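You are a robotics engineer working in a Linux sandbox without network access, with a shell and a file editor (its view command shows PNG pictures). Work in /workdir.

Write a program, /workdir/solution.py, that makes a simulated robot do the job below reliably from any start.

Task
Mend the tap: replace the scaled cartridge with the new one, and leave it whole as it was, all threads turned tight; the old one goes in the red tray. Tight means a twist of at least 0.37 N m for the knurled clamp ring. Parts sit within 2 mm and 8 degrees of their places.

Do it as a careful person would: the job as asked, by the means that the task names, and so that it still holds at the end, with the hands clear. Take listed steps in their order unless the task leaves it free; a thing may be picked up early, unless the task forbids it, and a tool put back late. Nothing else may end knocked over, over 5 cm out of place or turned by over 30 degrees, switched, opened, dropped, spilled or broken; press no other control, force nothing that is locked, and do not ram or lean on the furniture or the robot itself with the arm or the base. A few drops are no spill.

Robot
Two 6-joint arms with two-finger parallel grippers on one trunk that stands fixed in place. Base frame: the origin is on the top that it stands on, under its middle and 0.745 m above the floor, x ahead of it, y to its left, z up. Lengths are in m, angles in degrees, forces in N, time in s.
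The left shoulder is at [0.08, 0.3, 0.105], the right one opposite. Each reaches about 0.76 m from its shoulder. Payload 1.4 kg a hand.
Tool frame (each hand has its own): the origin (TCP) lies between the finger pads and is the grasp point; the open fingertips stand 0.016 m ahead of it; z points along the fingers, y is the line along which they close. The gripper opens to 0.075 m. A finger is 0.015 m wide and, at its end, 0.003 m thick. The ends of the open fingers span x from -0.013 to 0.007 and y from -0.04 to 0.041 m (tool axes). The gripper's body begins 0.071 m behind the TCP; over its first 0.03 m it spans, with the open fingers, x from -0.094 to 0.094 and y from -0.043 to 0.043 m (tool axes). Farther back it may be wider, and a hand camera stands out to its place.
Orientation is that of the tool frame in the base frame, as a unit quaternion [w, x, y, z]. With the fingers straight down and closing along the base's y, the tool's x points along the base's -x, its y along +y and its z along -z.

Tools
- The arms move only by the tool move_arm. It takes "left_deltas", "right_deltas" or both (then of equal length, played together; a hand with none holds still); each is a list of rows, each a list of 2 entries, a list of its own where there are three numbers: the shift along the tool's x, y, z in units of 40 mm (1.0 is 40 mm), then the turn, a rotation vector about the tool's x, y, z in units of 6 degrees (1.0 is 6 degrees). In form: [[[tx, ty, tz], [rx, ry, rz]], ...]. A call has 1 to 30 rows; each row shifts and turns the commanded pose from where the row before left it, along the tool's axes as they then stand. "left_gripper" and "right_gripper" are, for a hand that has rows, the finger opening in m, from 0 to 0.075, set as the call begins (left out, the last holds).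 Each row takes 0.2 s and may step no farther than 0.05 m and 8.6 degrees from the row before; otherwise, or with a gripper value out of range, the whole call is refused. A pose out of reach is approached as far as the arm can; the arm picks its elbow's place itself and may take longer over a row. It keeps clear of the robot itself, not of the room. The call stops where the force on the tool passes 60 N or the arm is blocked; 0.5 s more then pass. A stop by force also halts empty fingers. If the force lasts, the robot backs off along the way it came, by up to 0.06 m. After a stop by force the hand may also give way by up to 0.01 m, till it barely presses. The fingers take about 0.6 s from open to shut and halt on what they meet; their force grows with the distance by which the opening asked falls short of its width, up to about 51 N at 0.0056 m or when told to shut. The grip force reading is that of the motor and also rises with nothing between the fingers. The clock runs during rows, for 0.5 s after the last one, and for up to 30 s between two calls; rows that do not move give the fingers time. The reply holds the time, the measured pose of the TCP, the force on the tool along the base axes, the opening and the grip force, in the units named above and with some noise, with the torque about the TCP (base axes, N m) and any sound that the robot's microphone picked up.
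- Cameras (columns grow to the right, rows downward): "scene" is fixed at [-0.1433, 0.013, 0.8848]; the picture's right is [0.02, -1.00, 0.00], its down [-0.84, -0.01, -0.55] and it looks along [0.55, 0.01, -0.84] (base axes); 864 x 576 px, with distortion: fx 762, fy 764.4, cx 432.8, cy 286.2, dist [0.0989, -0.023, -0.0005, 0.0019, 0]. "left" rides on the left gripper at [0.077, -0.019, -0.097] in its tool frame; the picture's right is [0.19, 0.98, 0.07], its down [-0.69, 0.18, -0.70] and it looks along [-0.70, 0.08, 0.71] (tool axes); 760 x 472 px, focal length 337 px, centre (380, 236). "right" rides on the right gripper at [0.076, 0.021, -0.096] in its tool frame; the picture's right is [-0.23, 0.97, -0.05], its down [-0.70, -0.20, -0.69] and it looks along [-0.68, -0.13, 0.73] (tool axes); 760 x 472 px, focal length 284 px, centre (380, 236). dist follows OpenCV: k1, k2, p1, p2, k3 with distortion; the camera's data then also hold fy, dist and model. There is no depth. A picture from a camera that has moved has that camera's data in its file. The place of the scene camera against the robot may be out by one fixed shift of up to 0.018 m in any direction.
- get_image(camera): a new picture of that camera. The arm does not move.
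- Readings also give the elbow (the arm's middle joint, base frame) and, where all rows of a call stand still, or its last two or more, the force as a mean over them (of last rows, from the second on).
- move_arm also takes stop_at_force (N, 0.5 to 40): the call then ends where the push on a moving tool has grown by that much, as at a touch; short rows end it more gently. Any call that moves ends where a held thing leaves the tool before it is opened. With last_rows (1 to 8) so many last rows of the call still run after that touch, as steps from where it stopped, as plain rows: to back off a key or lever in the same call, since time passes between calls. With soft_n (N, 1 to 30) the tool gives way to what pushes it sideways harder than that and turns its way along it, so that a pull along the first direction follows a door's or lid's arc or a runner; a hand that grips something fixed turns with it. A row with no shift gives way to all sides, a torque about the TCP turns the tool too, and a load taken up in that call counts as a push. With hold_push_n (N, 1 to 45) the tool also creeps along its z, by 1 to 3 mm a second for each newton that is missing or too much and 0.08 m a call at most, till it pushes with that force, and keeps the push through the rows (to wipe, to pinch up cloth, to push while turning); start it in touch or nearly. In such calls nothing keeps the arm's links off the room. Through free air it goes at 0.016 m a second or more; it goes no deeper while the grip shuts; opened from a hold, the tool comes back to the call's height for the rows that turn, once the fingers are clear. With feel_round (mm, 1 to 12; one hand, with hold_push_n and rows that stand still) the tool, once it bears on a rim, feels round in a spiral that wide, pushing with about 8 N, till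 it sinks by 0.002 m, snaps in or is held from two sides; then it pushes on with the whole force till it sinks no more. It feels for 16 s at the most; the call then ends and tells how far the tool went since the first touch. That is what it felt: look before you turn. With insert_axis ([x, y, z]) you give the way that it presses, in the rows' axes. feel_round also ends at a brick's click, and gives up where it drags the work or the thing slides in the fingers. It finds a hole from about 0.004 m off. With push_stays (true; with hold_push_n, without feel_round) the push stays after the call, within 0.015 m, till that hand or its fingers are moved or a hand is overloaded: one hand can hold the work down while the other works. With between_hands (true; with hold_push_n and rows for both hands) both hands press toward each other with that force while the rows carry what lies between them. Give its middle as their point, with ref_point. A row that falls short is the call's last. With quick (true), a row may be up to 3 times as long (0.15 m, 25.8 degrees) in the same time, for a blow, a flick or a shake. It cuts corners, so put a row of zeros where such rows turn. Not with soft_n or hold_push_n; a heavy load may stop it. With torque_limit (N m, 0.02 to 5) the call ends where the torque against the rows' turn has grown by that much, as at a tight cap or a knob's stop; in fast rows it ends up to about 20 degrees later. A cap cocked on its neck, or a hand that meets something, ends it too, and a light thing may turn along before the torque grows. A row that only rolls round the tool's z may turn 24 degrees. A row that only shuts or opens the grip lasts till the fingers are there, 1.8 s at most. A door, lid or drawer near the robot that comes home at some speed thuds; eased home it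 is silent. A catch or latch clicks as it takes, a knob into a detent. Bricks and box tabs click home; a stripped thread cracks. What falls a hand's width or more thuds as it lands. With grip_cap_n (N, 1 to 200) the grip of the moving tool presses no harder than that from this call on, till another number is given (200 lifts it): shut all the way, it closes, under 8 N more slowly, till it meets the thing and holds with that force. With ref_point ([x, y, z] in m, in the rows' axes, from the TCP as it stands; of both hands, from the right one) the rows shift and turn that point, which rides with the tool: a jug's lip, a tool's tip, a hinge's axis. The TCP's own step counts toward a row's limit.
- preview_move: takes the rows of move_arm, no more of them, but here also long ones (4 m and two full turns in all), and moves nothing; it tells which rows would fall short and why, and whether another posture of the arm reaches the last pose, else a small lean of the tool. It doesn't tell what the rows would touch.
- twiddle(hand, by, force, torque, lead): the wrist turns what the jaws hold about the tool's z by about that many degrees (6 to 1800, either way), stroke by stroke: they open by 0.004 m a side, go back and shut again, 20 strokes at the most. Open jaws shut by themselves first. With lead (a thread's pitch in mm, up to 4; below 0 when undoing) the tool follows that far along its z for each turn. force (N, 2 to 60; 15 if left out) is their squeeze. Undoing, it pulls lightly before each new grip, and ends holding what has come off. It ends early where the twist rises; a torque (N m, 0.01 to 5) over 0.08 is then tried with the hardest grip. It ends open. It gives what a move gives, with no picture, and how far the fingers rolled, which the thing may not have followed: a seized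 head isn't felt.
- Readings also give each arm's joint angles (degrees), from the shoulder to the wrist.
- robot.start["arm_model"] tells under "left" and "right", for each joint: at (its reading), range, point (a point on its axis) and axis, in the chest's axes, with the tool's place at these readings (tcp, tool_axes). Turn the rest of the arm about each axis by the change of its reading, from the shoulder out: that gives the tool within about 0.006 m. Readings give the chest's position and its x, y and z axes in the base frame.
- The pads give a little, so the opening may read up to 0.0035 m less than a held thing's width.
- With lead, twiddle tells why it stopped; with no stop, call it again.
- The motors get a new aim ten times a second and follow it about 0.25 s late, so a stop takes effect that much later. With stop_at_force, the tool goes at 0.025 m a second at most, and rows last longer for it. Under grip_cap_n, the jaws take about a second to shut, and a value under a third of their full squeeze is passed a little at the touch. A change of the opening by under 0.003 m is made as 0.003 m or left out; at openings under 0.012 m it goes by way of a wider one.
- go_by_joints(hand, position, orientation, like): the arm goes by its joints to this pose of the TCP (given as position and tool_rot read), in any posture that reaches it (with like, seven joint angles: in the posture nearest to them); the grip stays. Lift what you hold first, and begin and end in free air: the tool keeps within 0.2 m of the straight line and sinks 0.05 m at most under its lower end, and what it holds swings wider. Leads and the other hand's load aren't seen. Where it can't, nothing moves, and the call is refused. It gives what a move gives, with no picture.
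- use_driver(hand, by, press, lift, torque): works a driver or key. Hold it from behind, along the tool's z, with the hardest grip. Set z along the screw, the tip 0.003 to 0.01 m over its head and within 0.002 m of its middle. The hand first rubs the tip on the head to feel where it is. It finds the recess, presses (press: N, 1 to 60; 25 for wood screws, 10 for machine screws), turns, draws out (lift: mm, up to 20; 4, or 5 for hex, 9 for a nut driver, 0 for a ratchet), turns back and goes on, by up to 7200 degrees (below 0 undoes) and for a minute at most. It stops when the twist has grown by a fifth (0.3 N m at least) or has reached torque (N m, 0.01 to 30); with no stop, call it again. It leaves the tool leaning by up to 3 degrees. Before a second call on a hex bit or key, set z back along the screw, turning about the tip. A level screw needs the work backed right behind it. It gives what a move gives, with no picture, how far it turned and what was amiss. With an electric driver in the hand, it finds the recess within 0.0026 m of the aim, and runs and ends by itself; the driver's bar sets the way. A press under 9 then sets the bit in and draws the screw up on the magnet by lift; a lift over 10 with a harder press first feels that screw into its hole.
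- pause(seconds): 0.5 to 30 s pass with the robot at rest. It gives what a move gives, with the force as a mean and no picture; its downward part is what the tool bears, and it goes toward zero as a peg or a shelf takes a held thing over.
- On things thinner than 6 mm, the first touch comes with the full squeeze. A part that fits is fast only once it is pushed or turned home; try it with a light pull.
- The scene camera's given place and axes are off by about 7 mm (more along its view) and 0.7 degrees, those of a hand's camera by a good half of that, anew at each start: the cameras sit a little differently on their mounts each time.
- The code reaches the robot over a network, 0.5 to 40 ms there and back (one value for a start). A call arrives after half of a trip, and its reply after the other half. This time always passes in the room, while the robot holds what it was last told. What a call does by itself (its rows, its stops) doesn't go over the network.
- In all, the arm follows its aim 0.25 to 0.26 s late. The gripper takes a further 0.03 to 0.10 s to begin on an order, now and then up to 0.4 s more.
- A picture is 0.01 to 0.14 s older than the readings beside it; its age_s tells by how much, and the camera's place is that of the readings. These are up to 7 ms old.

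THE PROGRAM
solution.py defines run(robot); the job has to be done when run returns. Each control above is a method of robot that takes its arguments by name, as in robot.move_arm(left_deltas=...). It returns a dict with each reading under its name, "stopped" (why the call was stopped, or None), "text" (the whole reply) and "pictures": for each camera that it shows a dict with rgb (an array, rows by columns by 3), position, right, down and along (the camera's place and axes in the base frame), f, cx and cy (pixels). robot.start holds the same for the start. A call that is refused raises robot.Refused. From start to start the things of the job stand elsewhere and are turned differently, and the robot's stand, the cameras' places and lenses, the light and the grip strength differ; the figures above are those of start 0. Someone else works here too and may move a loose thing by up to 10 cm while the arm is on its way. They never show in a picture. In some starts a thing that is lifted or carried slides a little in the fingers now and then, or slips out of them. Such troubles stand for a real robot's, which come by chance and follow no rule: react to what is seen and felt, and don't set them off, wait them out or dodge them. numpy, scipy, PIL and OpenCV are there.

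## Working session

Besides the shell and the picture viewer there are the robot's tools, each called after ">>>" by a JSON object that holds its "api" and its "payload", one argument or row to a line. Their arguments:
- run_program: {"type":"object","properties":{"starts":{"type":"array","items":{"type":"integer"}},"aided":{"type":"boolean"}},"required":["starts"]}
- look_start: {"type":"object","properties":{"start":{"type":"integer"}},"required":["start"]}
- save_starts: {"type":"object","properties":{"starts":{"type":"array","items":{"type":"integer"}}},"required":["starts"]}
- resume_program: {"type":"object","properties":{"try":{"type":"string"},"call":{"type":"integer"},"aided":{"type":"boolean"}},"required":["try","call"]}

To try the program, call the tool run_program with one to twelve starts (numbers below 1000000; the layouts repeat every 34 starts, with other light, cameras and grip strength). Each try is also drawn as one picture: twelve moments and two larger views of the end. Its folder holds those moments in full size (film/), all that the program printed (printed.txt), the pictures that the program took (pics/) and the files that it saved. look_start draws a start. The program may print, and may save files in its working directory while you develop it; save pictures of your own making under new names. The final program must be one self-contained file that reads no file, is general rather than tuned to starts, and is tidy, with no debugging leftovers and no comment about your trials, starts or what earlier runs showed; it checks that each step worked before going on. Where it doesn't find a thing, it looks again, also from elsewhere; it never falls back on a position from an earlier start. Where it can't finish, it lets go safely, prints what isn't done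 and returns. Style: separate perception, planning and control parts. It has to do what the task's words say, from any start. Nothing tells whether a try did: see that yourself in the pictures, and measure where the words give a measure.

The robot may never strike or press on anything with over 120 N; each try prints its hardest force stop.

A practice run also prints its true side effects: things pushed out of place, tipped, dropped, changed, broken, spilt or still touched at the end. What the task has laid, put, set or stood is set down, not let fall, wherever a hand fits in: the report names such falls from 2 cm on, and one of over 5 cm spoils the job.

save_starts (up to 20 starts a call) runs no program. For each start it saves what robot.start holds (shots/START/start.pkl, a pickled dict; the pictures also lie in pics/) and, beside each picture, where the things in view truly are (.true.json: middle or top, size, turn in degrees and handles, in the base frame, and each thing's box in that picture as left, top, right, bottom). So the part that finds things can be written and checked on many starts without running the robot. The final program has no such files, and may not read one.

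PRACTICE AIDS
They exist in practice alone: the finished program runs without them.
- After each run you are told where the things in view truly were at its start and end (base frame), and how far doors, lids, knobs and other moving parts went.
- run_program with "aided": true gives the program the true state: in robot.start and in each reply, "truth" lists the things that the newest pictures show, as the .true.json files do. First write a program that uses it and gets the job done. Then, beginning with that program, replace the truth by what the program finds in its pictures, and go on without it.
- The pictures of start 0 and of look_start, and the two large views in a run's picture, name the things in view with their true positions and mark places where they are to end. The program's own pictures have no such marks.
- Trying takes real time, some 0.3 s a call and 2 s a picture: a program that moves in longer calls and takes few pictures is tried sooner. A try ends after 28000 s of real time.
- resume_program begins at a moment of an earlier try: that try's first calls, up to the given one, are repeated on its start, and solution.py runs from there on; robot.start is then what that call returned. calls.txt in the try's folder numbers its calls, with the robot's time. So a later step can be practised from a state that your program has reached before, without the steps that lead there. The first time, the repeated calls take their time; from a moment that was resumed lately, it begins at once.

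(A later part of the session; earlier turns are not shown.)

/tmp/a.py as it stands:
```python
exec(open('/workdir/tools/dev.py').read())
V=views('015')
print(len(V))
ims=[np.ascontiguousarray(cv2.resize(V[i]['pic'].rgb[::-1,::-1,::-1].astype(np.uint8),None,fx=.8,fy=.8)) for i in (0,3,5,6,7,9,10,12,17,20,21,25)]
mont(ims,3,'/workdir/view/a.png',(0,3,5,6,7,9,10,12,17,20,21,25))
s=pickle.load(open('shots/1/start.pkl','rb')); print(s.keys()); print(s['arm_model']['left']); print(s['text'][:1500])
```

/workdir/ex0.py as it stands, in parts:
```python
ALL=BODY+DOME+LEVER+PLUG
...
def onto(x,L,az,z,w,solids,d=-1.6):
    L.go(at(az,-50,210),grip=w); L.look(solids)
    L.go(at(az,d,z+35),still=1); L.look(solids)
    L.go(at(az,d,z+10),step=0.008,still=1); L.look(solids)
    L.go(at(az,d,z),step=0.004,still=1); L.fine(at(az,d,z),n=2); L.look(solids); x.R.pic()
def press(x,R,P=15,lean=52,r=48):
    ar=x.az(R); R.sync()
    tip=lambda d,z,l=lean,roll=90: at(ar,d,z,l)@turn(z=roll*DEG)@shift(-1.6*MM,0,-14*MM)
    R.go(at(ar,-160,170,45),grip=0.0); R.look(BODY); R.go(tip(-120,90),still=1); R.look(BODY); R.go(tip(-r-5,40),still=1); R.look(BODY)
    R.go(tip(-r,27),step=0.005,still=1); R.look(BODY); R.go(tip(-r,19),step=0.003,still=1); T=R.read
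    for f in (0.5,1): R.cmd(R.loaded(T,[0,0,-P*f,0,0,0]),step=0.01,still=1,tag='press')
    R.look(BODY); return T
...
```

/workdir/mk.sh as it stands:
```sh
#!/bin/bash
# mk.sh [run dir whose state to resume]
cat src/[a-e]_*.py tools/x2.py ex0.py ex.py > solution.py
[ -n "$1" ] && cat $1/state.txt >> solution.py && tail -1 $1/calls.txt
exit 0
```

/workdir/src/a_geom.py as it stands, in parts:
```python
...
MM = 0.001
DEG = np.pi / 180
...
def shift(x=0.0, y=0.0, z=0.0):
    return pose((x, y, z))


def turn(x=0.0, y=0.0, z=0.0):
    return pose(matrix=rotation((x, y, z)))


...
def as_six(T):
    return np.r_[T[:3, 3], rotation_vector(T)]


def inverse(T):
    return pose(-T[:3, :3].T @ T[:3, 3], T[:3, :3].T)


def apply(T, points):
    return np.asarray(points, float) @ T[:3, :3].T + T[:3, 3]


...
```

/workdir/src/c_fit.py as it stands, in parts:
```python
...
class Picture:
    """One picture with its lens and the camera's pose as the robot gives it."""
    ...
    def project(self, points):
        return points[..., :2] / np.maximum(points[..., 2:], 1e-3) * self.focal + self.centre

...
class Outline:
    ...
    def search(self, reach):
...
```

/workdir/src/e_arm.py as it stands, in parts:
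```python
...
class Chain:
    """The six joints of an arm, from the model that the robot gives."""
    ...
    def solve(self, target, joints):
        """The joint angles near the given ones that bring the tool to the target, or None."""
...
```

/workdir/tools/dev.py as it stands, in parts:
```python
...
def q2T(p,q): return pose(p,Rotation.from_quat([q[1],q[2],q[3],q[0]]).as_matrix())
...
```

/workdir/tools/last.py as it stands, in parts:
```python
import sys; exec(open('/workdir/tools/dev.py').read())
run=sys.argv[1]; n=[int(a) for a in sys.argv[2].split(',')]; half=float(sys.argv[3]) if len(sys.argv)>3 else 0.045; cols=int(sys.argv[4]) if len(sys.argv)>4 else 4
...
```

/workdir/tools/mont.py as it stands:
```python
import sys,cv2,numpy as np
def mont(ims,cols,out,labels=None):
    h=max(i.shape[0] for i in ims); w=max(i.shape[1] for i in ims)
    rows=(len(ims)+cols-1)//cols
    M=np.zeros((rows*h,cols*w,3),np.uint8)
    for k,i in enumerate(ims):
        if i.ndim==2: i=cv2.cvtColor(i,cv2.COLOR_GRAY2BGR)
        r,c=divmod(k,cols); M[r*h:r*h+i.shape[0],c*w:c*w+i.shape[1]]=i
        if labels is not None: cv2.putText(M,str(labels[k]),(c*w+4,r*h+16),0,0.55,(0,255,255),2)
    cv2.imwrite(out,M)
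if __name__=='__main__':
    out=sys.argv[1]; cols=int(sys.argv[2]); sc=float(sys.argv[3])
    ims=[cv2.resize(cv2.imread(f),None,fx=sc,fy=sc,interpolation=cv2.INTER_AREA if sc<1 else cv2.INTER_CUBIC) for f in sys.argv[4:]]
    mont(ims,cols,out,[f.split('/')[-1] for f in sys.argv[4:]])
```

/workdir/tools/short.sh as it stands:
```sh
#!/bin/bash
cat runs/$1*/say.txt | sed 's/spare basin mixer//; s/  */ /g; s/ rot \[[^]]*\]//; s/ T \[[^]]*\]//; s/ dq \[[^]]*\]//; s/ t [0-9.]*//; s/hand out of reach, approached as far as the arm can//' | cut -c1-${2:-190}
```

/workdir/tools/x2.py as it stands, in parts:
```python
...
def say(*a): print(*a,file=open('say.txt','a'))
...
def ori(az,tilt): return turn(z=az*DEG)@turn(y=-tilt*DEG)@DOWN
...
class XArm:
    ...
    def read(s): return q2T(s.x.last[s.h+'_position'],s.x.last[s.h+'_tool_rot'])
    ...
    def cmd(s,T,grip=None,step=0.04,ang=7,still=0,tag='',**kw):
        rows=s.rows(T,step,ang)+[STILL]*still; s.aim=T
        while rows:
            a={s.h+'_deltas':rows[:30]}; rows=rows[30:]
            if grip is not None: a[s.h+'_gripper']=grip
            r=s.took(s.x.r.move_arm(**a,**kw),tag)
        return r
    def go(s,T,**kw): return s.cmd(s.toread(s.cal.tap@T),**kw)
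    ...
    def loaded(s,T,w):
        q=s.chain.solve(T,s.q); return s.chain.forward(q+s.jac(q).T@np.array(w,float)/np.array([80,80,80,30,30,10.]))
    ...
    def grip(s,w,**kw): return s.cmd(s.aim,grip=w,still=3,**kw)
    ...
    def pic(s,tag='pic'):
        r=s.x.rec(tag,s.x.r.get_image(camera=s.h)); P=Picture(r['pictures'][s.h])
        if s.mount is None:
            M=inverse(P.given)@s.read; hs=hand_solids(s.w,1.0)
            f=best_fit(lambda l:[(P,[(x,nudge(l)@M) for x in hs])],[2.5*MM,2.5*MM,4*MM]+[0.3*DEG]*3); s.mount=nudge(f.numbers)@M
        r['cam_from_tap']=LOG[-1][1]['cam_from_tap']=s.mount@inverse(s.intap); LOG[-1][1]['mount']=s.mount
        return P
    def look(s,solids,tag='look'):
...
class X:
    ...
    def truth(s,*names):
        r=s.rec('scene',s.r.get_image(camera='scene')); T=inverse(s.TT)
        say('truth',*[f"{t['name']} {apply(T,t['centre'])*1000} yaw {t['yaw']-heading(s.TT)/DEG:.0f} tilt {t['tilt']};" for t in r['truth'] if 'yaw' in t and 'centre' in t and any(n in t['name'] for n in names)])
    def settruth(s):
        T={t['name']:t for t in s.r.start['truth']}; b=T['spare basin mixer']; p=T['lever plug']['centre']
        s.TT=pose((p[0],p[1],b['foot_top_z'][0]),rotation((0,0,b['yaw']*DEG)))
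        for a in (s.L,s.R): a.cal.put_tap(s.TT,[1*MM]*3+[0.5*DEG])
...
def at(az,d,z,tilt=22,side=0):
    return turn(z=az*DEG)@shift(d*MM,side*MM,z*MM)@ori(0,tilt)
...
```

View /workdir/view/a.png

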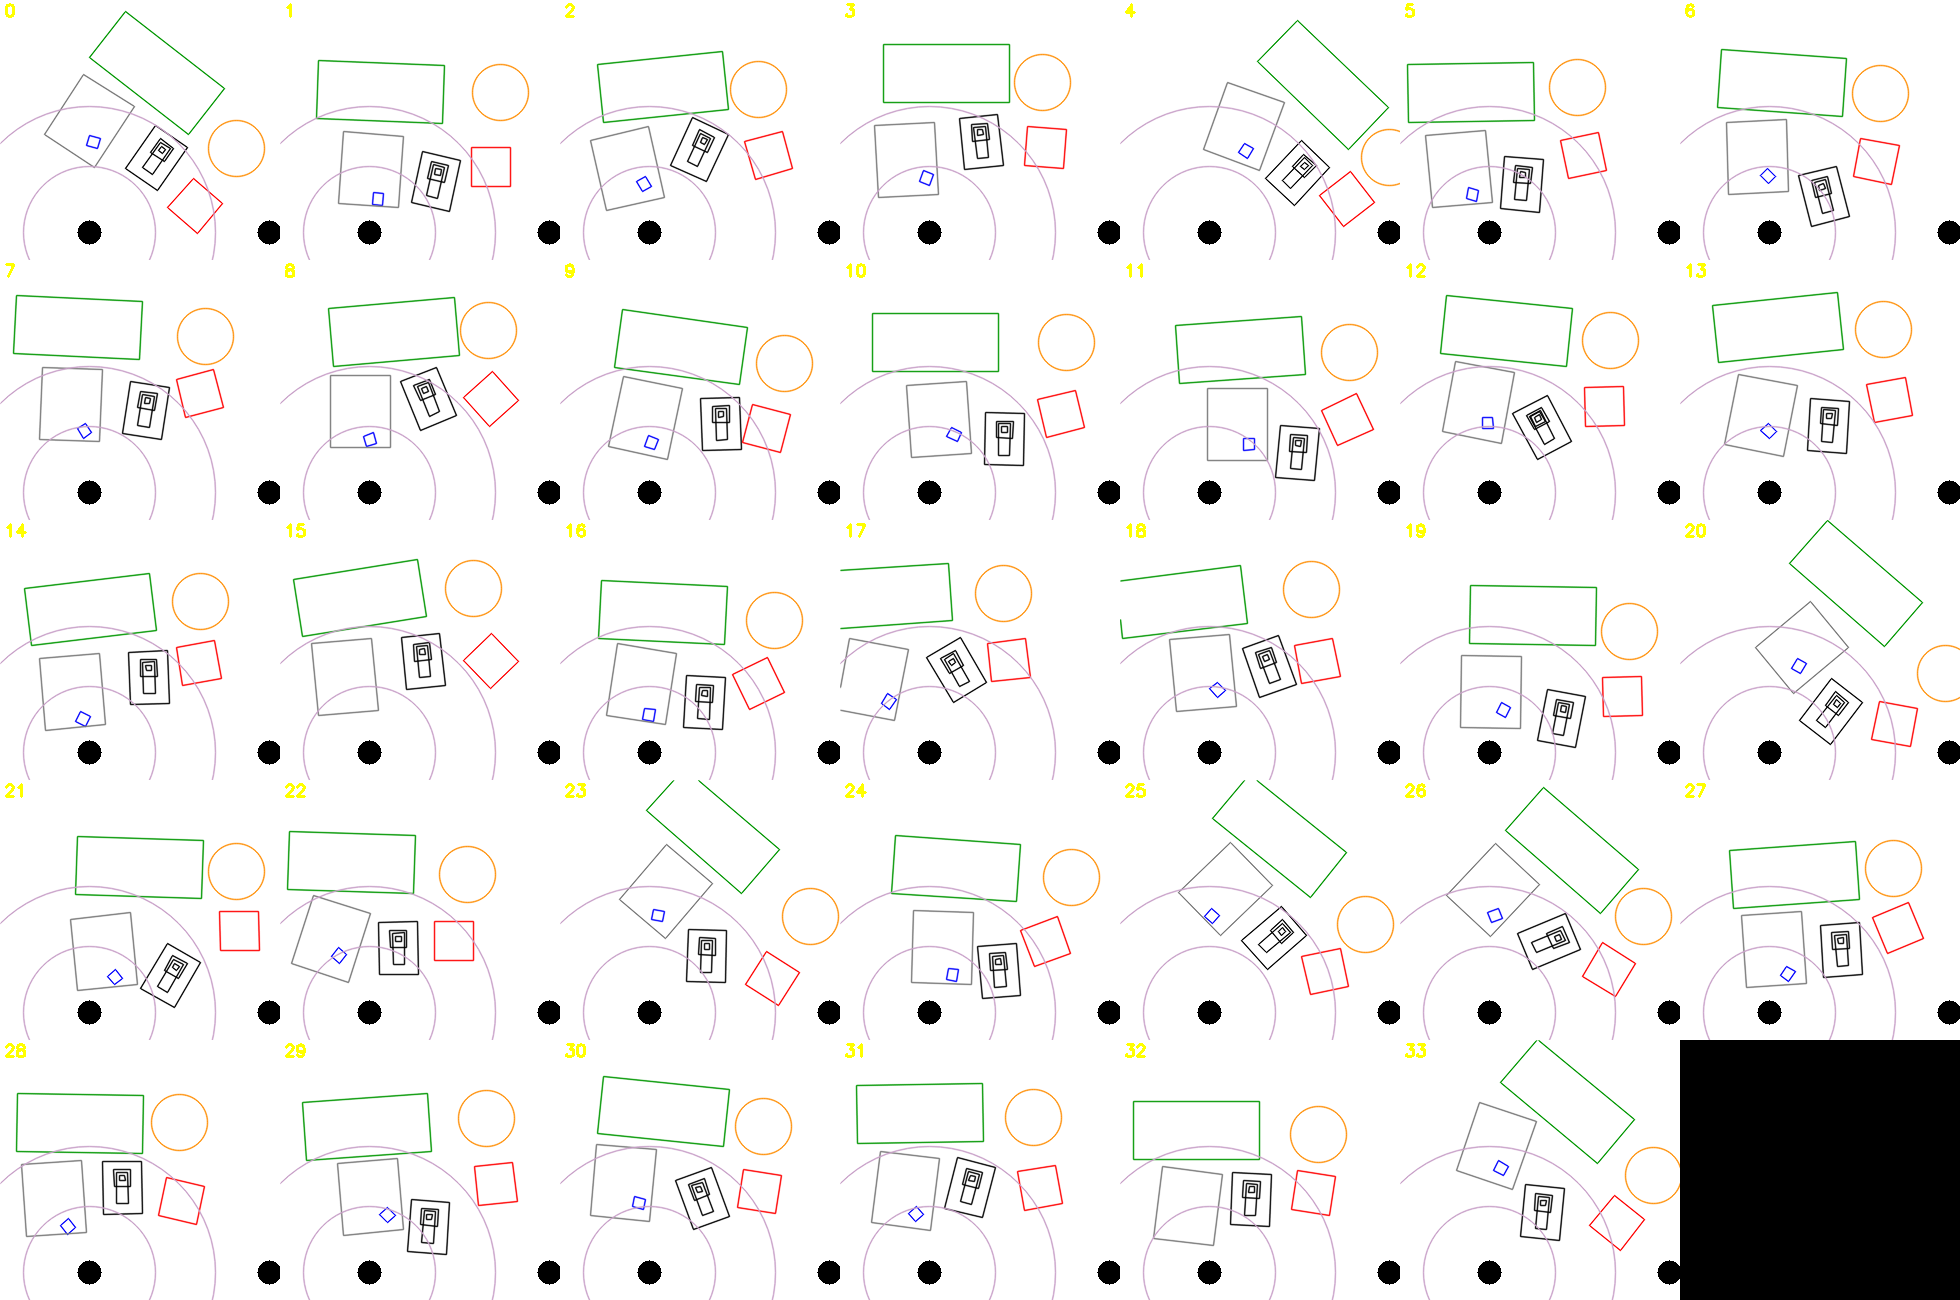

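```bash
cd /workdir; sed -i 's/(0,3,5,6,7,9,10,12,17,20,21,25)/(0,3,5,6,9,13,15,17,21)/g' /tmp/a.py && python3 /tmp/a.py
```

```text
24
dict_keys(['stopped', 'text', 'clock', 'left_position', 'left_tool_rot', 'left_wrist_force', 'left_wrist_torque', 'left_gripper_width', 'left_finger_force', 'left_joint angles', 'left_elbow', 'right_position', 'right_tool_rot', 'right_wrist_force', 'right_wrist_torque', 'right_gripper_width', 'right_finger_force', 'right_joint angles', 'right_elbow', 'chest position', 'chest axes', 'pictures', 'arm_model'])
{'at': [0.4, 25.16, 0.01, 75.83, 80.09, 89.69, 0.38], 'range': [[-148.0, 173.0], [-88.0, 118.0], [0.0, 0.0], [2.0, 175.0], [-88.0, 88.0], [2.0, 178.0], [-118.0, 118.0]], 'point': [[0.06, 0.3, -0.0409], [0.08, 0.2998, 0.0], [0.08, 0.2998, 0.0], [0.1922, 0.2991, 0.239], [0.4442, 0.2973, 0.2512], [0.4823, 0.2971, 0.1765], [0.4421, 0.2972, 0.1419]], 'axis': [[0.0, 0.0, -1.0], [0.0069, 1.0, 0.0], [0.0, 0.0, 0.0], [0.0069, 1.0, 0.0], [0.0069, 1.0, 0.0], [0.9998, -0.0069, -0.0188], [0.0189, 0.0053, 0.9998]], 'slides': [False, False, False, False, False, False, False], 'tcp': [0.3956, 0.2965, 0.0118], 'tool_axes': [[-0.9998, 0.0002, 0.0189], [0.0001, 1.0, -0.0054], [-0.0189, -0.0053, -0.9998]]}
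clock: 0.0
left_position: [0.3958, 0.2964, 0.1168]
left_tool_rot: [-0.01, 0.0, 1.0, -0.003]
left_wrist_force: [-0.6, 0.2, -0.3]
left_wrist_torque: [0.02, 0.0, 0.01]
left_gripper_width: 0.075
left_finger_force: 0.1
left_joint angles: [0.4, 25.2, 0.0, 75.8, 80.1, 89.7, 0.4]
left_elbow: [0.1921, 0.2989, 0.344]
right_position: [0.397, -0.2961, 0.1217]
right_tool_rot: [-0.013, -0.001, 1.0, 0.002]
right_wrist_force: [0.1, -0.8, 0.4]
right_wrist_torque: [0.0, 0.0, 0.0]
right_gripper_width: 0.075
right_finger_force: 0.0
right_joint angles: [0.5, 25.9, 0.0, 73.7, 81.8, 89.7, 0.4]
right_elbow: [0.1951, -0.2991, 0.3419]
chest position: [-0.0, 0.0, 0.1049]
chest axes: [[1.0, 0.0, 0.0], [0.0, 1.0, 0.0], [0.0, 0.0, 1.0]]
```

View /workdir/view/a.png

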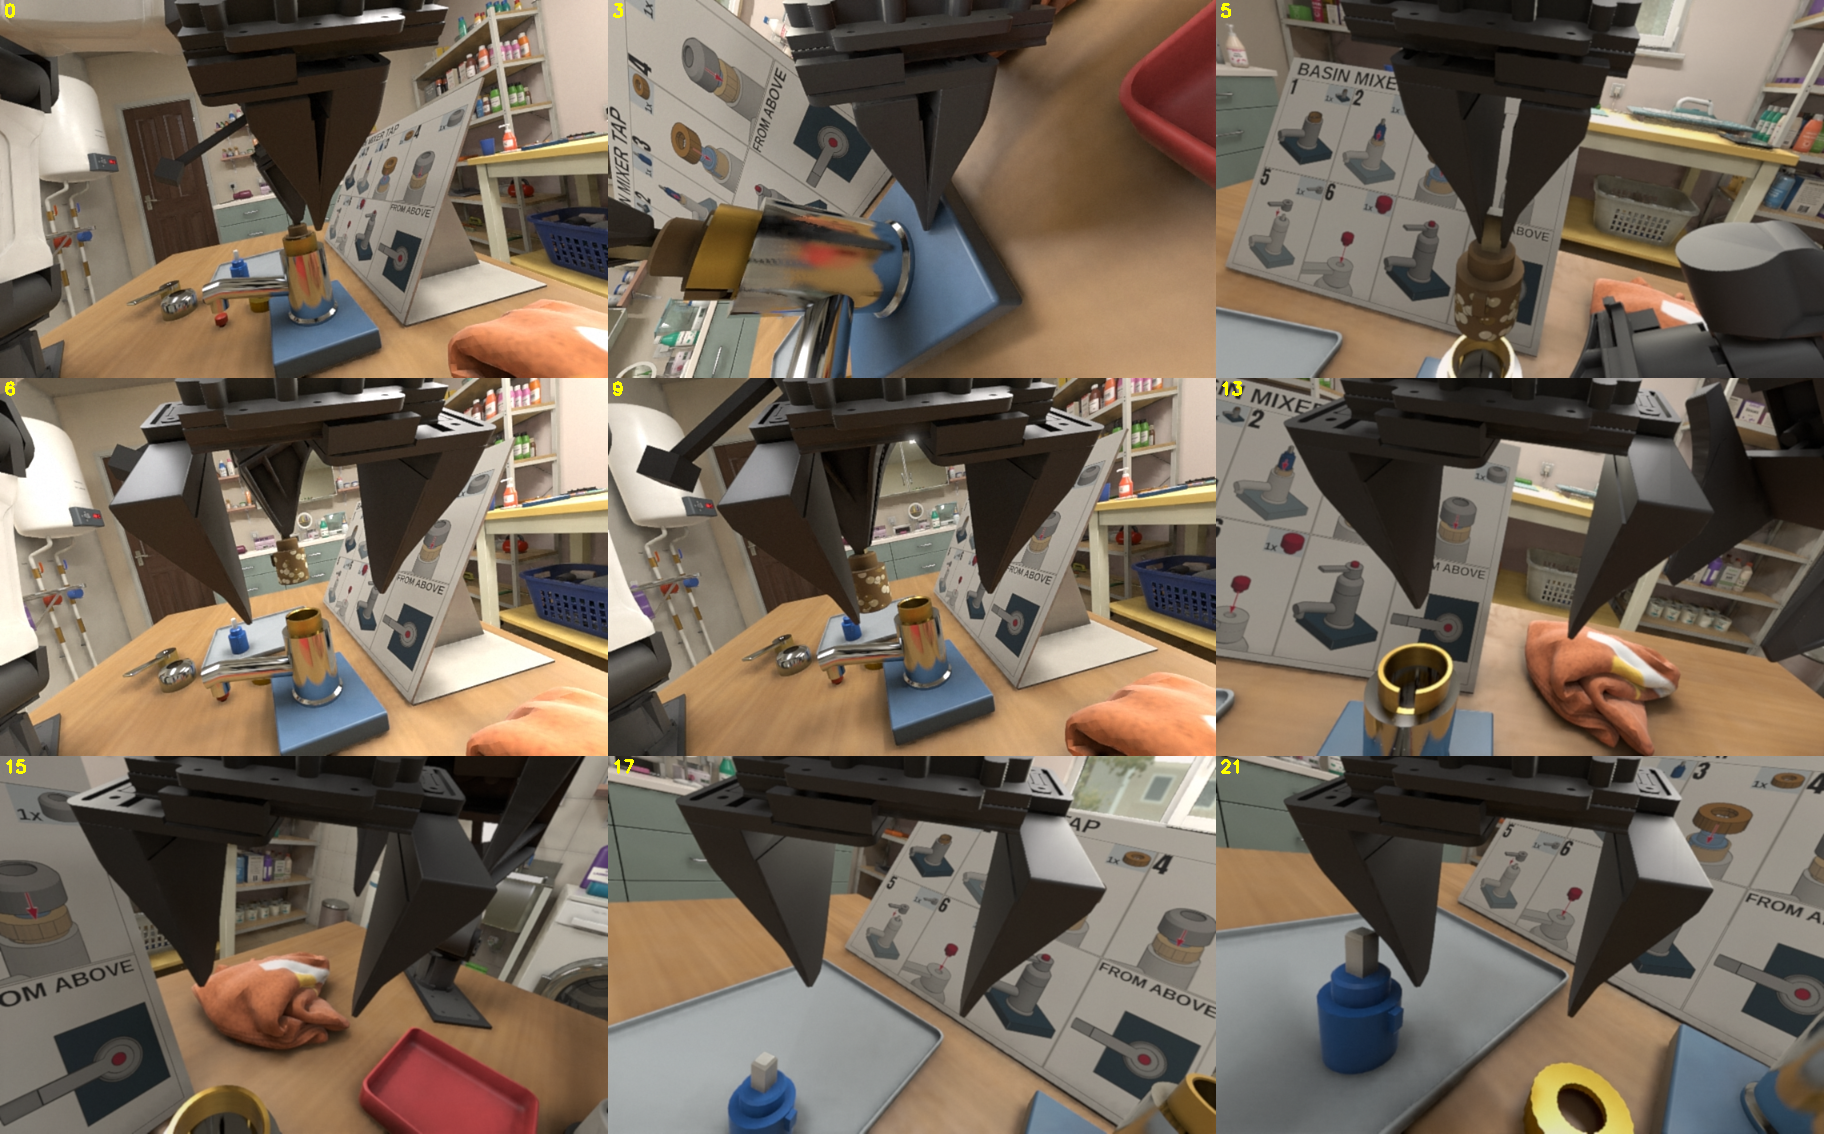

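```bash
cd /workdir && cat > ex.py <<'E'
def polar(arm,r,b,z,da=0,lean=22):
    return shift(*arm.chain.foot)@turn(z=b*DEG)@shift(r,0,z)@ori(da,lean)
def steps(x,L,R):
    x.settruth(); rng=np.random.default_rng(int(x.TT[0,3]*1e4)); D=[]; PV=[]
    L.cmd(polar(L,0.3,0,0.15,0,10)); L.cmd(polar(L,0.28,0,0.17))
    base=L.aim
    for k in range(45):
        s=rng.choice([0.5,1,2,4,10])*MM; d=rng.normal(size=3)*s
        T=shift(*(d-0.2*(s>3*MM)*(L.aim[:3,3]-base[:3,3])))@L.aim
        if k%9==8: T=L.aim
        r=L.cmd(T); D.append((L.aim,L.read,L.q,r['left_wrist_force'],r['left_wrist_torque'],r['clock']))
    for k in range(110):
        a=(rng.uniform(0.09,0.24),rng.uniform(-30,30),rng.uniform(0.015,0.13),rng.uniform(-110,110),rng.uniform(-25,35))
        T=polar(L,*a); d=as_six(inverse(L.aim)@T)
        try: r=x.r.preview_move(left_deltas=[[(d[:3]/0.04).tolist(),(d[3:]/DEG/6).tolist()]]); PV.append((a,T,r['text'],{k:v for k,v in r.items() if k not in('text','pictures','truth')}))
        except x.r.Refused as e: PV.append((a,T,'REF '+str(e),None))
    pickle.dump((D,PV),open('id.pkl','wb'))
    az=x.az(L); L.cmd(polar(L,0.24,-10,0.215)); L.go(at(az,-50,215),grip=0.06); L.look(ALL); say('---')
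    R.cmd(polar(R,0.3,0,0.2,0,25)); press(x,R,20,52,42); x.truth('basin')
    onto(x,L,az,158,0.06,ALL); L.grip(0.0); T0=L.read
    for P in (3,6,9,12,14,16,18,20,22):
        r=L.cmd(L.loaded(T0,[0,0,P,0,0,0]),tag='pull %d'%P)
        if L.read[2,3]-T0[2,3]>8*MM: break
    L.cmd(shift(z=L.read[2,3]-T0[2,3])@T0); L.pic(); x.truth('basin','lever')
E
./mk.sh
```

```text
(no output)
```

>>> {"api": "run_program", "payload": {
  "starts": [0,3,7,13],
  "aided": true
}}

```text
start 0: the program ran to its end; ended at 77 s after 198 calls; force stops 0; side effects: mt body is still touched; mt lever is still touched; duck tee is still touched; picture: runs/016_start0/film.png
truly, at the start (base frame, m): spare basin mixer middle [0.307, 0.074, 0.055], turned -125.0 degrees; new cartridge middle [0.359, 0.284, 0.033], turned -17.0 degrees; dome cover middle [0.333, 0.056, 0.115], turned -125.0 degrees; mixer lever middle [0.306, 0.075, 0.152], turned -125.0 degrees; lever plug middle [0.333, 0.056, 0.162], turned -125.0 degrees; red tray top [0.148, -0.054, -0.001], turned -131.0 degrees; grey spares tray middle [0.431, 0.299, 0.001], turned -123.0 degrees; orange t-shirt middle [0.337, -0.19, 0.017], its own corners (two of the hem, then the upper outer ends) [[0.39, -0.205, -0.002], [0.33, -0.192, -0.004], [0.352, -0.121, -0.004], [0.296, -0.306, -0.004]], the middle of its top edge [0.279, -0.187, -0.003], 22% lying open; mixer leaflet middle [0.59, 0.073, 0.127], turned -128.0 degrees; red tray middle [0.148, -0.054, 0.009], turned -131.0 degrees
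truly, at the end (base frame, m): spare basin mixer middle [0.307, 0.074, 0.055], turned -125.0 degrees; new cartridge middle [0.359, 0.284, 0.033], turned -17.0 degrees; knurled clamp ring middle [0.333, 0.056, 0.114], turned -177.0 degrees; dome cover middle [0.333, 0.056, 0.115], turned -125.0 degrees; mixer lever middle [0.303, 0.077, 0.204], turned -125.0 degrees; lever plug middle [0.33, 0.057, 0.213], turned -125.0 degrees; scaled cartridge middle [0.332, 0.057, 0.115], turned -125.0 degrees; red tray top [0.148, -0.054, -0.001], turned -131.0 degrees; red tray middle [0.148, -0.054, 0.009], turned -131.0 degrees; orange t-shirt middle [0.337, -0.19, 0.017], its own corners (two of the hem, then the upper outer ends) [[0.39, -0.205, -0.002], [0.33, -0.192, -0.004], [0.352, -0.121, -0.004], [0.296, -0.306, -0.004]], the middle of its top edge [0.28, -0.187, -0.003], 22% lying open; mixer leaflet middle [0.59, 0.073, 0.127], turned -128.0 degrees; grey spares tray middle [0.431, 0.299, 0.001], turned -123.0 degrees

start 3: the program ran to its end; ended at 73 s after 198 calls; force stops 0; side effects: mt body is still touched; mt lever is still touched; picture: runs/016_start3/film.png
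truly, at the start (base frame, m): spare basin mixer middle [0.36, 0.126, 0.053], turned -84.0 degrees; new cartridge middle [0.24, 0.309, 0.031], turned -108.0 degrees; dome cover middle [0.392, 0.129, 0.114], turned -84.0 degrees; mixer lever middle [0.359, 0.126, 0.15], turned -84.0 degrees; lever plug middle [0.392, 0.129, 0.16], turned -84.0 degrees; red tray top [0.342, -0.089, -0.003], turned -94.0 degrees; grey spares tray middle [0.301, 0.375, -0.001], turned -87.0 degrees; mixer leaflet middle [0.589, 0.242, 0.126], turned -90.0 degrees; red tray middle [0.342, -0.089, 0.007], turned -94.0 degrees; orange t-shirt middle [0.559, -0.079, 0.015], its own corners (two of the hem, then the upper outer ends) [[0.61, -0.057, -0.004], [0.555, -0.085, -0.005], [0.528, -0.016, -0.006], [0.6, -0.195, -0.005]], the middle of its top edge [0.513, -0.113, -0.005], 22% lying open
truly, at the end (base frame, m): spare basin mixer middle [0.36, 0.126, 0.053], turned -84.0 degrees; new cartridge middle [0.24, 0.309, 0.031], turned -108.0 degrees; knurled clamp ring middle [0.392, 0.129, 0.111], turned -84.0 degrees; dome cover middle [0.392, 0.129, 0.114], turned -84.0 degrees; mixer lever middle [0.357, 0.127, 0.189], turned -84.0 degrees; lever plug middle [0.39, 0.13, 0.198], turned -84.0 degrees; scaled cartridge middle [0.39, 0.129, 0.113], turned -84.0 degrees; red tray top [0.342, -0.089, -0.003], turned -94.0 degrees; red tray middle [0.342, -0.089, 0.007], turned -94.0 degrees; mixer leaflet middle [0.589, 0.242, 0.126], turned -90.0 degrees; orange t-shirt middle [0.559, -0.079, 0.015], its own corners (two of the hem, then the upper outer ends) [[0.61, -0.057, -0.004], [0.555, -0.085, -0.005], [0.528, -0.016, -0.006], [0.6, -0.195, -0.005]], the middle of its top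 edge [0.513, -0.113, -0.005], 22% lying open; grey spares tray middle [0.301, 0.375, -0.001], turned -87.0 degrees

start 7: the program ran to its end; ended at 72 s after 194 calls; force stops 0; side effects: mt body is still touched; mt lever is still touched; picture: runs/016_start7/film.png
truly, at the start (base frame, m): spare basin mixer middle [0.332, 0.11, 0.051], turned -99.0 degrees; new cartridge middle [0.264, 0.315, 0.029], turned 122.0 degrees; dome cover middle [0.364, 0.105, 0.112], turned -99.0 degrees; mixer lever middle [0.331, 0.11, 0.148], turned -99.0 degrees; lever plug middle [0.364, 0.105, 0.158], turned -99.0 degrees; red tray top [0.388, -0.069, -0.005], turned -76.0 degrees; grey spares tray middle [0.351, 0.36, -0.003], turned -92.0 degrees; mixer leaflet middle [0.608, 0.337, 0.124], turned -93.0 degrees; red tray middle [0.388, -0.069, 0.005], turned -76.0 degrees; orange t-shirt middle [0.579, -0.089, 0.013], its own corners (two of the hem, then the upper outer ends) [[0.631, -0.069, -0.006], [0.575, -0.095, -0.007], [0.551, -0.025, -0.008], [0.615, -0.207, -0.007]], the middle of its top edge [0.531, -0.121, -0.007], 22% lying open
truly, at the end (base frame, m): spare basin mixer middle [0.332, 0.11, 0.051], turned -99.0 degrees; knurled clamp ring middle [0.364, 0.105, 0.11], turned 128.0 degrees; dome cover middle [0.364, 0.105, 0.112], turned -99.0 degrees; mixer lever middle [0.329, 0.112, 0.171], turned -99.0 degrees; lever plug middle [0.362, 0.107, 0.181], turned -99.0 degrees; scaled cartridge middle [0.363, 0.105, 0.111], turned -99.0 degrees; red tray middle [0.388, -0.069, 0.005], turned -76.0 degrees; orange t-shirt middle [0.579, -0.089, 0.013], its own corners (two of the hem, then the upper outer ends) [[0.631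, -0.069, -0.006], [0.575, -0.095, -0.007], [0.551, -0.025, -0.008], [0.615, -0.207, -0.007]], the middle of its top edge [0.531, -0.121, -0.007], 22% lying open; grey spares tray middle [0.351, 0.36, -0.003], turned -92.0 degrees; mixer leaflet middle [0.608, 0.337, 0.124], turned -93.0 degrees

start 13: the program ran to its end; ended at 75 s after 199 calls; force stops 0; side effects: mt body is still touched; mt lever is still touched; picture: runs/016_start13/film.png
truly, at the start (base frame, m): spare basin mixer middle [0.281, 0.102, 0.057], turned -94.0 degrees; new cartridge middle [0.263, 0.301, 0.035], turned -44.0 degrees; dome cover middle [0.313, 0.099, 0.118], turned -94.0 degrees; mixer lever middle [0.28, 0.102, 0.154], turned -94.0 degrees; lever plug middle [0.313, 0.099, 0.164], turned -94.0 degrees; red tray top [0.367, -0.102, 0.001], turned -79.0 degrees; grey spares tray middle [0.316, 0.326, 0.003], turned -101.0 degrees; mixer leaflet middle [0.608, 0.271, 0.13], turned -84.0 degrees; red tray middle [0.367, -0.102, 0.011], turned -79.0 degrees; orange t-shirt middle [0.603, -0.081, 0.019], its own corners (two of the hem, then the upper outer ends) [[0.651, -0.054, 0.0], [0.6, -0.088, -0.001], [0.565, -0.023, -0.002], [0.657, -0.192, -0.001]], the middle of its top edge [0.561, -0.121, -0.001], 22% lying open
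truly, at the end (base frame, m): spare basin mixer middle [0.281, 0.102, 0.057], turned -95.0 degrees; new cartridge middle [0.263, 0.301, 0.035], turned -44.0 degrees; knurled clamp ring middle [0.313, 0.099, 0.116], turned 93.0 degrees; dome cover middle [0.313, 0.099, 0.118], turned -95.0 degrees; mixer lever middle [0.279, 0.103, 0.205], turned -95.0 degrees; lever plug middle [0.312, 0.1, 0.215], turned -95.0 degrees; scaled cartridge middle [0.312, 0.099, 0.118], turned -95.0 degrees; red tray middle [0.367, -0.102, 0.011], turned -79.0 degrees; grey spares tray middle [0.316, 0.326, 0.003], turned -101.0 degrees; orange t-shirt middle [0.603, -0.081, 0.019], its own corners (two of the hem, then the upper outer ends) [[0.651, -0.054, 0.0], [0.6, -0.088, -0.001], [0.565, -0.023, -0.002], [0.657, -0.192, -0.001]], the middle of its top edge [0.561, -0.121, -0.001], 22% lying open; mixer leaflet middle [0.608, 0.271, 0.13], turned -84.0 degrees
```

```bash
cd /workdir; for s in 0 3 7 13; do grep -E "pull|press" runs/016_start$s/say.txt | sed 's/  */ /g; s/ rot \[[^]]*\]//; s/ T \[[^]]*\]//; s/ dq \[[^]]*\]//' | tail -3| cut -c1-170; done
cat > /tmp/a.py <<'E'
exec(open('/workdir/tools/dev.py').read())
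import collections,re
for s in (0,3):
    D,PV=pickle.load(open(f'runs/016_start{s}/id.pkl','rb')); st=pickle.load(open(f'shots/{s}/start.pkl','rb')); c=Chain(st,'left')
    A=np.array([c.solve(d[0],d[2]) for d in D])/DEG; Rr=np.array([c.solve(d[1],d[2]) for d in D])/DEG
    for k in range(1,22): print((A[k]-A[k-1])[:5],(Rr[k]-Rr[k-1])[:5],(A[k]-Rr[k]),((D[k][0]-D[k][1])[:3,3]*1000).round(1))
    print(collections.Counter(re.sub(r'[-\d.]+','#',p[2]) for p in PV).most_common(4)); print(PV[0][3])
E
python3 /tmp/a.py | sed 's/  */ /g'
```

```text
#83 pull 16 l t 74.7 p [ -1.4 -1.5 160.7] err [ -8.2 10.6 -47. ] F [4.5, -3.6, -11.0] w 0.037 50.8
#84 pull 18 l t 75.5 p [ -1. -1.4 160.8] err [ -9.2 11.1 -53.5] F [1.1, -0.5, -17.6] w 0.037 51.0
#85 pull 20 l t 76.2 p [ 0.8 12. 209.3] err [-1.4 3.8 -9.1] F [0.3, -1.3, -0.7] w 0.037 51.2 heard: pop
#83 pull 16 l t 71.0 p [ -0.9 -0.9 159.8] err [-10.7 5.6 -44. ] F [-0.4, 1.6, -16.5] w 0.0369 54.9
#84 pull 18 l t 71.7 p [ -1. -0.9 160.6] err [-11.7 6.2 -49.2] F [6.2, -2.0, -14.5] w 0.0369 54.8
#85 pull 20 l t 72.4 p [ 2.7 5. 197.6] err [ -6.4 3.7 -18.5] F [1.1, 0.0, -0.5] w 0.0369 55.0 heard: pop
#79 pull 6 l t 69.6 p [ -0.7 -1.9 157.7] err [ -4.7 2.8 -15.7] F [-3.1, 2.0, -10.0] w 0.0371 51.7
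#80 pull 9 l t 70.4 p [ -0.4 -1.8 158. ] err [ -6.9 3.8 -23.7] F [-1.9, 1.5, -10.5] w 0.0371 51.8
#81 pull 12 l t 71.2 p [ 0.9 1.6 181.5] err [-5.8 3.3 -8.7] F [2.6, -1.4, 0.6] w 0.0371 51.8 heard: pop
#84 pull 18 l t 72.8 p [ -0.7 -1.2 159.3] err [-10.4 9.3 -41.4] F [3.7, -2.4, -13.6] w 0.0371 58.2
#85 pull 20 l t 73.5 p [ -0.3 -1.4 159.5] err [-11.5 9.7 -46.3] F [0.6, 0.0, -18.2] w 0.0368 57.7
#86 pull 22 l t 74.3 p [ 7.8 9.1 210.9] err [-2.2 1.8 -0.7] F [3.5, -1.0, 2.7] w 0.0368 58.0 heard: pop
[ 1.16 -1.29 2.35 -1.05 0.44] [ 1.12 -1.39 2.15 -0.52 0.43] [ 0.1 -0.47 0.57 -0.65 0.1 0.31] [ 0.2 -0.4 -0.4]
[ 0.02 0.1 -0.03 -0.07 0.01] [ 0.2 0.06 -0.07 0.02 0.07] [-0.08 -0.42 0.6 -0.73 0.04 0.15] [ 0.5 0.3 -0.7]
[ 0.23 -1.9 5.49 -3.58 0.08] [ 0.08 -1.77 5.35 -3.58 0.03] [ 0.07 -0.56 0.74 -0.73 0.09 0.28] [-0.1 -0.3 -0.9]
[-0.31 -0.28 0.77 -0.5 -0.12] [-0.1 -0.37 0.89 -0.52 -0.04] [-0.14 -0.47 0.63 -0.71 0.01 0.08] [ 0.3 0.6 -0.7]
[-0.05 0.08 0.1 -0.18 -0.02] [-0.12 -0.07 0.21 -0.37 -0.03] [-0.07 -0.31 0.51 -0.53 0.03 0.15] [ 0.1 0.3 -0.9]
[-0.09 1.49 -2.13 0.63 -0.03] [-0.19 0.96 -1.33 0.03 -0.04] [ 0.03 0.22 -0.28 0.07 0.03 0.14] [ 0.9 -0.2 0.4]
[-0.69 0.17 -0.03 -0.15 -0.26] [-0.59 0.18 -0.03 -0.04 0.02] [-0.07 0.22 -0.28 -0.04 -0.25 -0.02] [ 1.4 -0.4 0.5]
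[0. 0. 0. 0. 0.] [0. 0. 0. 0. 0.] [-0.07 0.22 -0.28 -0.04 -0.25 -0.02] [ 1.4 -0.4 0.5]
[-0.51 -0.74 -0.11 0.84 -0.19] [-0.52 -0.25 -0.12 0.59 -0.2 ] [-0.06 -0.27 -0.27 0.21 -0.24 -0.01] [-0.1 -0.4 2.4]
[-1.86 2.21 -0.39 -1.83 -0.7 ] [-1.82 1.66 -0.41 -1.37 -0.79] [-0.1 0.29 -0.25 -0.25 -0.15 -0.07] [2.2 0.1 0.2]
[ 0.38 -0.39 1.15 -0.77 0.14] [ 0.1 -0.07 0.46 -0.62 0.01] [ 0.19 -0.03 0.44 -0.4 -0.02 0.31] [-0. -1.2 -1.9]
[-0.03 -0.24 0.26 -0.02 -0.01] [ 0.07 -0.06 0.37 -0.09 0.03] [ 0.09 -0.21 0.33 -0.33 -0.06 0.22] [-0. -0.8 -0.5]
[-0.17 -0.21 0.4 -0.19 -0.06] [-0.04 -0.09 0.3 -0.1 0.1 ] [-0.05 -0.33 0.43 -0.43 -0.22 0.11] [-0.1 -0.5 -0.4]
[ 1.06 0.35 -0.47 0.12 0.4 ] [ 0.84 -0. 0. 0. 0.06] [ 0.17 0.02 -0.04 -0.31 0.11 0.39] [ 1.4 -0.8 0.4]
[-0.28 -0.16 0.03 0.13 -0.11] [-0.14 -0.03 0.07 -0.04 -0.03] [ 0.03 -0.11 -0.07 -0.14 0.03 0.14] [ 0.8 -0.2 1. ]
[ 0.38 -0.02 0.18 -0.16 0.14] [ 0.39 0. -0.03 0.02 0.12] [ 0.02 -0.14 0.14 -0.32 0.05 0.24] [ 0.7 -0.1 0.2]
[-0. 0. 0. -0. -0.] [ 0. -0. 0. -0. 0.] [ 0.02 -0.14 0.14 -0.32 0.05 0.24] [ 0.7 -0.1 0.2]
[ 1.59 0.12 -1.98 1.87 0.6 ] [ 1.56 0.04 -1.54 1.4 0.58] [ 0.05 -0.06 -0.3 0.15 0.07 0.27] [ 0.4 -0.3 1.7]
[-0.73 3.4 -5.48 2.07 -0.27] [-0.66 2.96 -5.31 1.87 -0.21] [-0.02 0.38 -0.47 0.35 0.01 0.1 ] [0.6 0. 0.4]
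[ 0.33 -0.08 -0.01 0.09 0.12] [ 0.18 0.11 -0.22 0.35 0.04] [ 0.14 0.19 -0.27 0.1 0.1 0.36] [ 0.7 -0.7 0.4]
[ 0.14 -0.6 0.47 0.13 0.05] [ 0.18 -0.15 -0.01 0.16 0.05] [ 0.1 -0.26 0.21 0.06 0.1 0.43] [-1.3 -0.5 0.1]
[('every row is in reach', 82), ("left hand would fall short: row # (row #: the arm would meet the robot's body; short by # m and # degrees; no clear posture reaches the last pose from here; it does with the tool turned by [#, #, #] degrees about the base axes)", 18), ("left hand would fall short: row # (row #: the arm would meet the robot's body; short by # m and # degrees; no clear posture reaches the last pose from here)", 9), ('left hand would fall short: row # (row #: joint # at its end (# is at the shoulder); short by # m and # degrees; no clear posture reaches the last pose from here)', 1)]
{'stopped': None, 'every row is in reach': ''}
[-0.08 0.04 -0.17 0.13 -0.03] [-0.09 0. -0. 0. -0.01] [-0.04 -0.36 0.14 -0.21 0.06 -0.28] [0. 0.6 1.1]
[ 0.45 0.44 -0.35 -0.09 0.17] [ 0.35 0.06 -0.03 -0.03 0.2 ] [ 0.06 0.02 -0.19 -0.27 0.02 0.05] [ 1.8 -0.3 1.1]
[ 1.86 -0.19 1.08 -0.87 0.7 ] [ 1.56 -0.11 0.69 -0.91 0.36] [ 0.35 -0.06 0.2 -0.23 0.36 0.28] [ 0.2 -0.9 -0.6]
[-0.23 -0.2 -0.01 0.21 -0.09] [-0.02 -0.01 0.06 0.07 0.12] [ 0.14 -0.25 0.14 -0.09 0.15 -0.01] [-0.4 -0.2 0.5]
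[ 0.9 0.21 0.07 -0.27 0.34] [ 0.77 0.07 -0.04 -0.02 0.28] [ 0.27 -0.11 0.24 -0.34 0.2 0.12] [ 0.4 -0.9 -0.5]
[ 5.65 -2.23 1.21 1.22 2.11] [ 5.59 -2.08 1.34 0.42 1.88] [ 0.33 -0.26 0.12 0.46 0.42 0.26] [-2.7 -0.2 0.1]
[-4.51 1.87 -2.5 0.46 -1.68] [-4.18 1.46 -2.12 0.68 -1.09] [-0. 0.15 -0.26 0.24 -0.17 -0.2 ] [ 0. -0.3 0.4]
[-0. -0. -0. 0. -0.] [ 0.03 0. -0.01 0.01 0.14] [-0.03 0.15 -0.25 0.23 -0.31 -0.32] [ 0. -0.5 0.4]
[-0.02 0.42 -0.35 -0.06 -0.01] [-0.07 0.31 -0.1 -0.21 -0.03] [ 0.02 0.25 -0.51 0.38 -0.29 -0.27] [ 0.4 -0.8 1.1]
[-0.9 0.85 -0.34 -0.53 -0.34] [-0.85 0.88 -0.45 -0.1 -0.47] [-0.03 0.23 -0.39 -0.06 -0.16 -0.24] [ 1.8 -0.2 1. ]
[-0.04 -0.15 0.2 -0.05 -0.01] [-0.04 -0. -0. 0.01 0.12] [-0.03 0.07 -0.19 -0.11 -0.29 -0.33] [ 1.2 -0.5 0.7]
[-2.35 -0.66 -0.81 1.44 -0.88] [-2.42 -0.24 -0.62 1.04 -1.03] [ 0.04 -0.35 -0.38 0.29 -0.14 -0.17] [-0.4 -0.4 3.3]
[ 0.08 -0.02 0.12 -0.1 0.03] [ 0.05 0.02 -0.02 -0. 0.15] [ 0.07 -0.39 -0.24 0.19 -0.26 -0.23] [-0.5 -0.9 2.8]
[-0.1 -0.11 0.13 -0.02 -0.04] [0. 0. 0. 0. 0.] [-0.03 -0.5 -0.11 0.17 -0.29 -0.32] [-1. -0.5 2.7]
[-0.02 0.07 -0.08 0.01 -0.01] [0. 0. 0. 0. 0.] [-0.05 -0.44 -0.19 0.19 -0.3 -0.34] [-0.7 -0.4 2.8]
[-0.06 -0.04 -0.42 0.46 -0.02] [ 0.1 -0.17 -0.51 0.45 0.02] [-0.21 -0.31 -0.11 0.2 -0.34 -0.37] [-0.9 0.3 1.8]
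[-0. 0. -0. 0. -0.] [-0.02 -0.02 0.02 0. -0.01] [-0.18 -0.29 -0.12 0.2 -0.33 -0.35] [-0.8 0.2 1.8]
[ 0.51 -0.14 1.34 -1.2 0.19] [ 0.28 -0.06 0.77 -0.71 -0.03] [ 0.04 -0.37 0.45 -0.3 -0.11 -0.05] [-0.7 -0.5 -0.4]
[ 0.13 -0.04 0.07 -0.02 0.05] [-0.02 -0. 0. -0. -0.01] [ 0.19 -0.41 0.52 -0.32 -0.06 0.09] [-0.9 -1.2 -0.5]
[-0.3 -0.14 0.42 -0.28 -0.11] [-0.18 -0.24 0.78 -0.43 -0.05] [ 0.07 -0.31 0.15 -0.17 -0.12 -0.14] [-0.2 -0.6 0.8]
[-0.06 -0.07 0.11 -0.04 -0.02] [0. 0. 0. 0. 0.] [ 0.01 -0.38 0.26 -0.21 -0.15 -0.2 ] [-0.5 -0.3 0.6]
[('every row is in reach', 97), ("left hand would fall short: row # (row #: the arm would meet the robot's body; short by # m and # degrees; no clear posture reaches the last pose from here; it does with the tool turned by [#, #, #] degrees about the base axes)", 10), ("left hand would fall short: row # (row #: the arm would meet the robot's body; short by # m and # degrees; no clear posture reaches the last pose from here)", 3)]
{'stopped': None, 'every row is in reach': ''}
```

```bash
cd /workdir && cat > /tmp/a.py <<'E'
exec(open('/workdir/tools/dev.py').read())
import collections,re
ALLP=[]
for s in (0,3,7,13):
    D,PV=pickle.load(open(f'runs/016_start{s}/id.pkl','rb')); st=pickle.load(open(f'shots/{s}/start.pkl','rb')); c=Chain(st,'left')
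    A=np.array([c.solve(d[0],d[2]) for d in D])/DEG; Rr=np.array([c.solve(d[1],d[2]) for d in D])/DEG
    dR=np.diff(Rr,axis=0); E=(A-Rr)[1:]
    print(s,'hi',np.array([E[dR[:,j]>0.1,j].mean() for j in range(6)]),'lo',np.array([E[dR[:,j]<-0.1,j].mean() for j in range(6)]),'sd',np.array([E[dR[:,j]>0.1,j].std()/2+E[dR[:,j]<-0.1,j].std()/2 for j in range(6)]))
    cam=apply(inverse(q2T(st['left_position'],st['left_tool_rot'])),st['pictures']['left']['position']); print(cam*1000)
    for a,T,t,_ in PV:
        m=re.search(r'short by ([\d.]+) m and ([\d.]+)',t)
        q=c.solve(T,np.array([-a[1],0,130,20,90,0])*DEG)
        ALLP.append((a,T,'body' in t,'joint' in t,float(m.group(1)) if m else 0,apply(T,cam)-c.foot,q))
pickle.dump(ALLP,open('/tmp/allp.pkl','wb'))
im=np.full((700,1400,3),255,np.uint8)
for a,T,b,j,sh,cam,q in ALLP:
    col=(0,0,255) if b else (255,0,0) if j else (0,160,0)
    cv2.circle(im,(int(np.hypot(*cam[:2])*2500),int(700-cam[2]*2500)),4,col,-1)
    p=apply(turn(z=q[0]) if q is not None else np.eye(4),cam)
    cv2.circle(im,(int(1050+p[1]*2500),int(650-p[0]*2500)),4,col,-1)
for k in range(0,14): cv2.line(im,(k*50,0),(k*50,700),(200,200,200)); cv2.line(im,(0,k*50),(1400,k*50),(200,200,200))
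cv2.circle(im,(1050,650),6,(0,0,0),-1)
cv2.imwrite('view/a.png',im)
cams=[]
for s in range(40):
    st=pickle.load(open(f'shots/{s}/start.pkl','rb'))
    for h in ('left','right'):
        M=inverse(q2T(st[h+'_position'],st[h+'_tool_rot']))@Picture(st['pictures'][h]).given; cams.append(np.r_[M[:3,3]*1000,np.degrees(np.arctan2(-M[0,2],M[2,2])),st['pictures'][h]['f']])
cams=np.array(cams)
for k in (0,1): print(cams[k::2].min(0),cams[k::2].max(0))
ims=[]
for s in (1,2,3,8,15,19,20,23,25):
    st=pickle.load(open(f'shots/{s}/start.pkl','rb')); P=Picture(st['pictures']['scene']); im=np.ascontiguousarray(P.rgb[...,::-1].astype(np.uint8))
    for x in np.arange(-0.1,0.21,0.05):
        for y in np.arange(-0.1,0.11,0.05):
            p=P.project(apply(inverse(P.given),[x,y,0])); cv2.circle(im,tuple(int(v) for v in p),7 if abs(x)+abs(y)<1e-6 else 3,(0,255,0),-1)
    ims.append(cv2.resize(im,None,fx=.55,fy=.55,interpolation=cv2.INTER_AREA))
mont(ims,3,'view/b.png')
E
python3 /tmp/a.py | sed 's/  */ /g'
```

```text
0 hi [0.1 0.26 0.39 0.15 0.04 0.31] lo [-0.11 -0.31 -0.25 -0.47 -0.14 -0.05] sd [0.1 0.1 0.2 0.14 0.14 0.11]
[ 76.66 -19.99 -96.21]
3 hi [0.21 0.21 0.26 0.28 0.07 0.05] lo [-0.04 -0.26 -0.24 -0.18 -0.08 -0.2 ] sd [0.11 0.08 0.17 0.17 0.24 0.19]
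[ 81.55 -15.18 -96.12]
7 hi [0.07 0.37 0.14 0.19 0.12 0.14] lo [-0.22 -0.17 -0.43 -0.18 -0.15 -0.42] sd [0.24 0.19 0.2 0.1 0.21 0.18]
[ 75.73 -22.6 -91.37]
13 hi [0.26 0.27 0.23 0.23 0.11 0.25] lo [-0.03 -0.2 -0.36 -0.27 -0.15 -0.1 ] sd [0.13 0.15 0.18 0.15 0.19 0.12]
[ 80.47 -18.33 -94.16]
[ 75.11 -23.48 -97.32 35.03 268.3 ] [ 87.82 -11.55 -91.27 45.13 340.9 ]
[ 75.56 11.09 -98.03 35.06 271.1 ] [ 87.7 22.97 -92.69 45.5 338.4 ]
```

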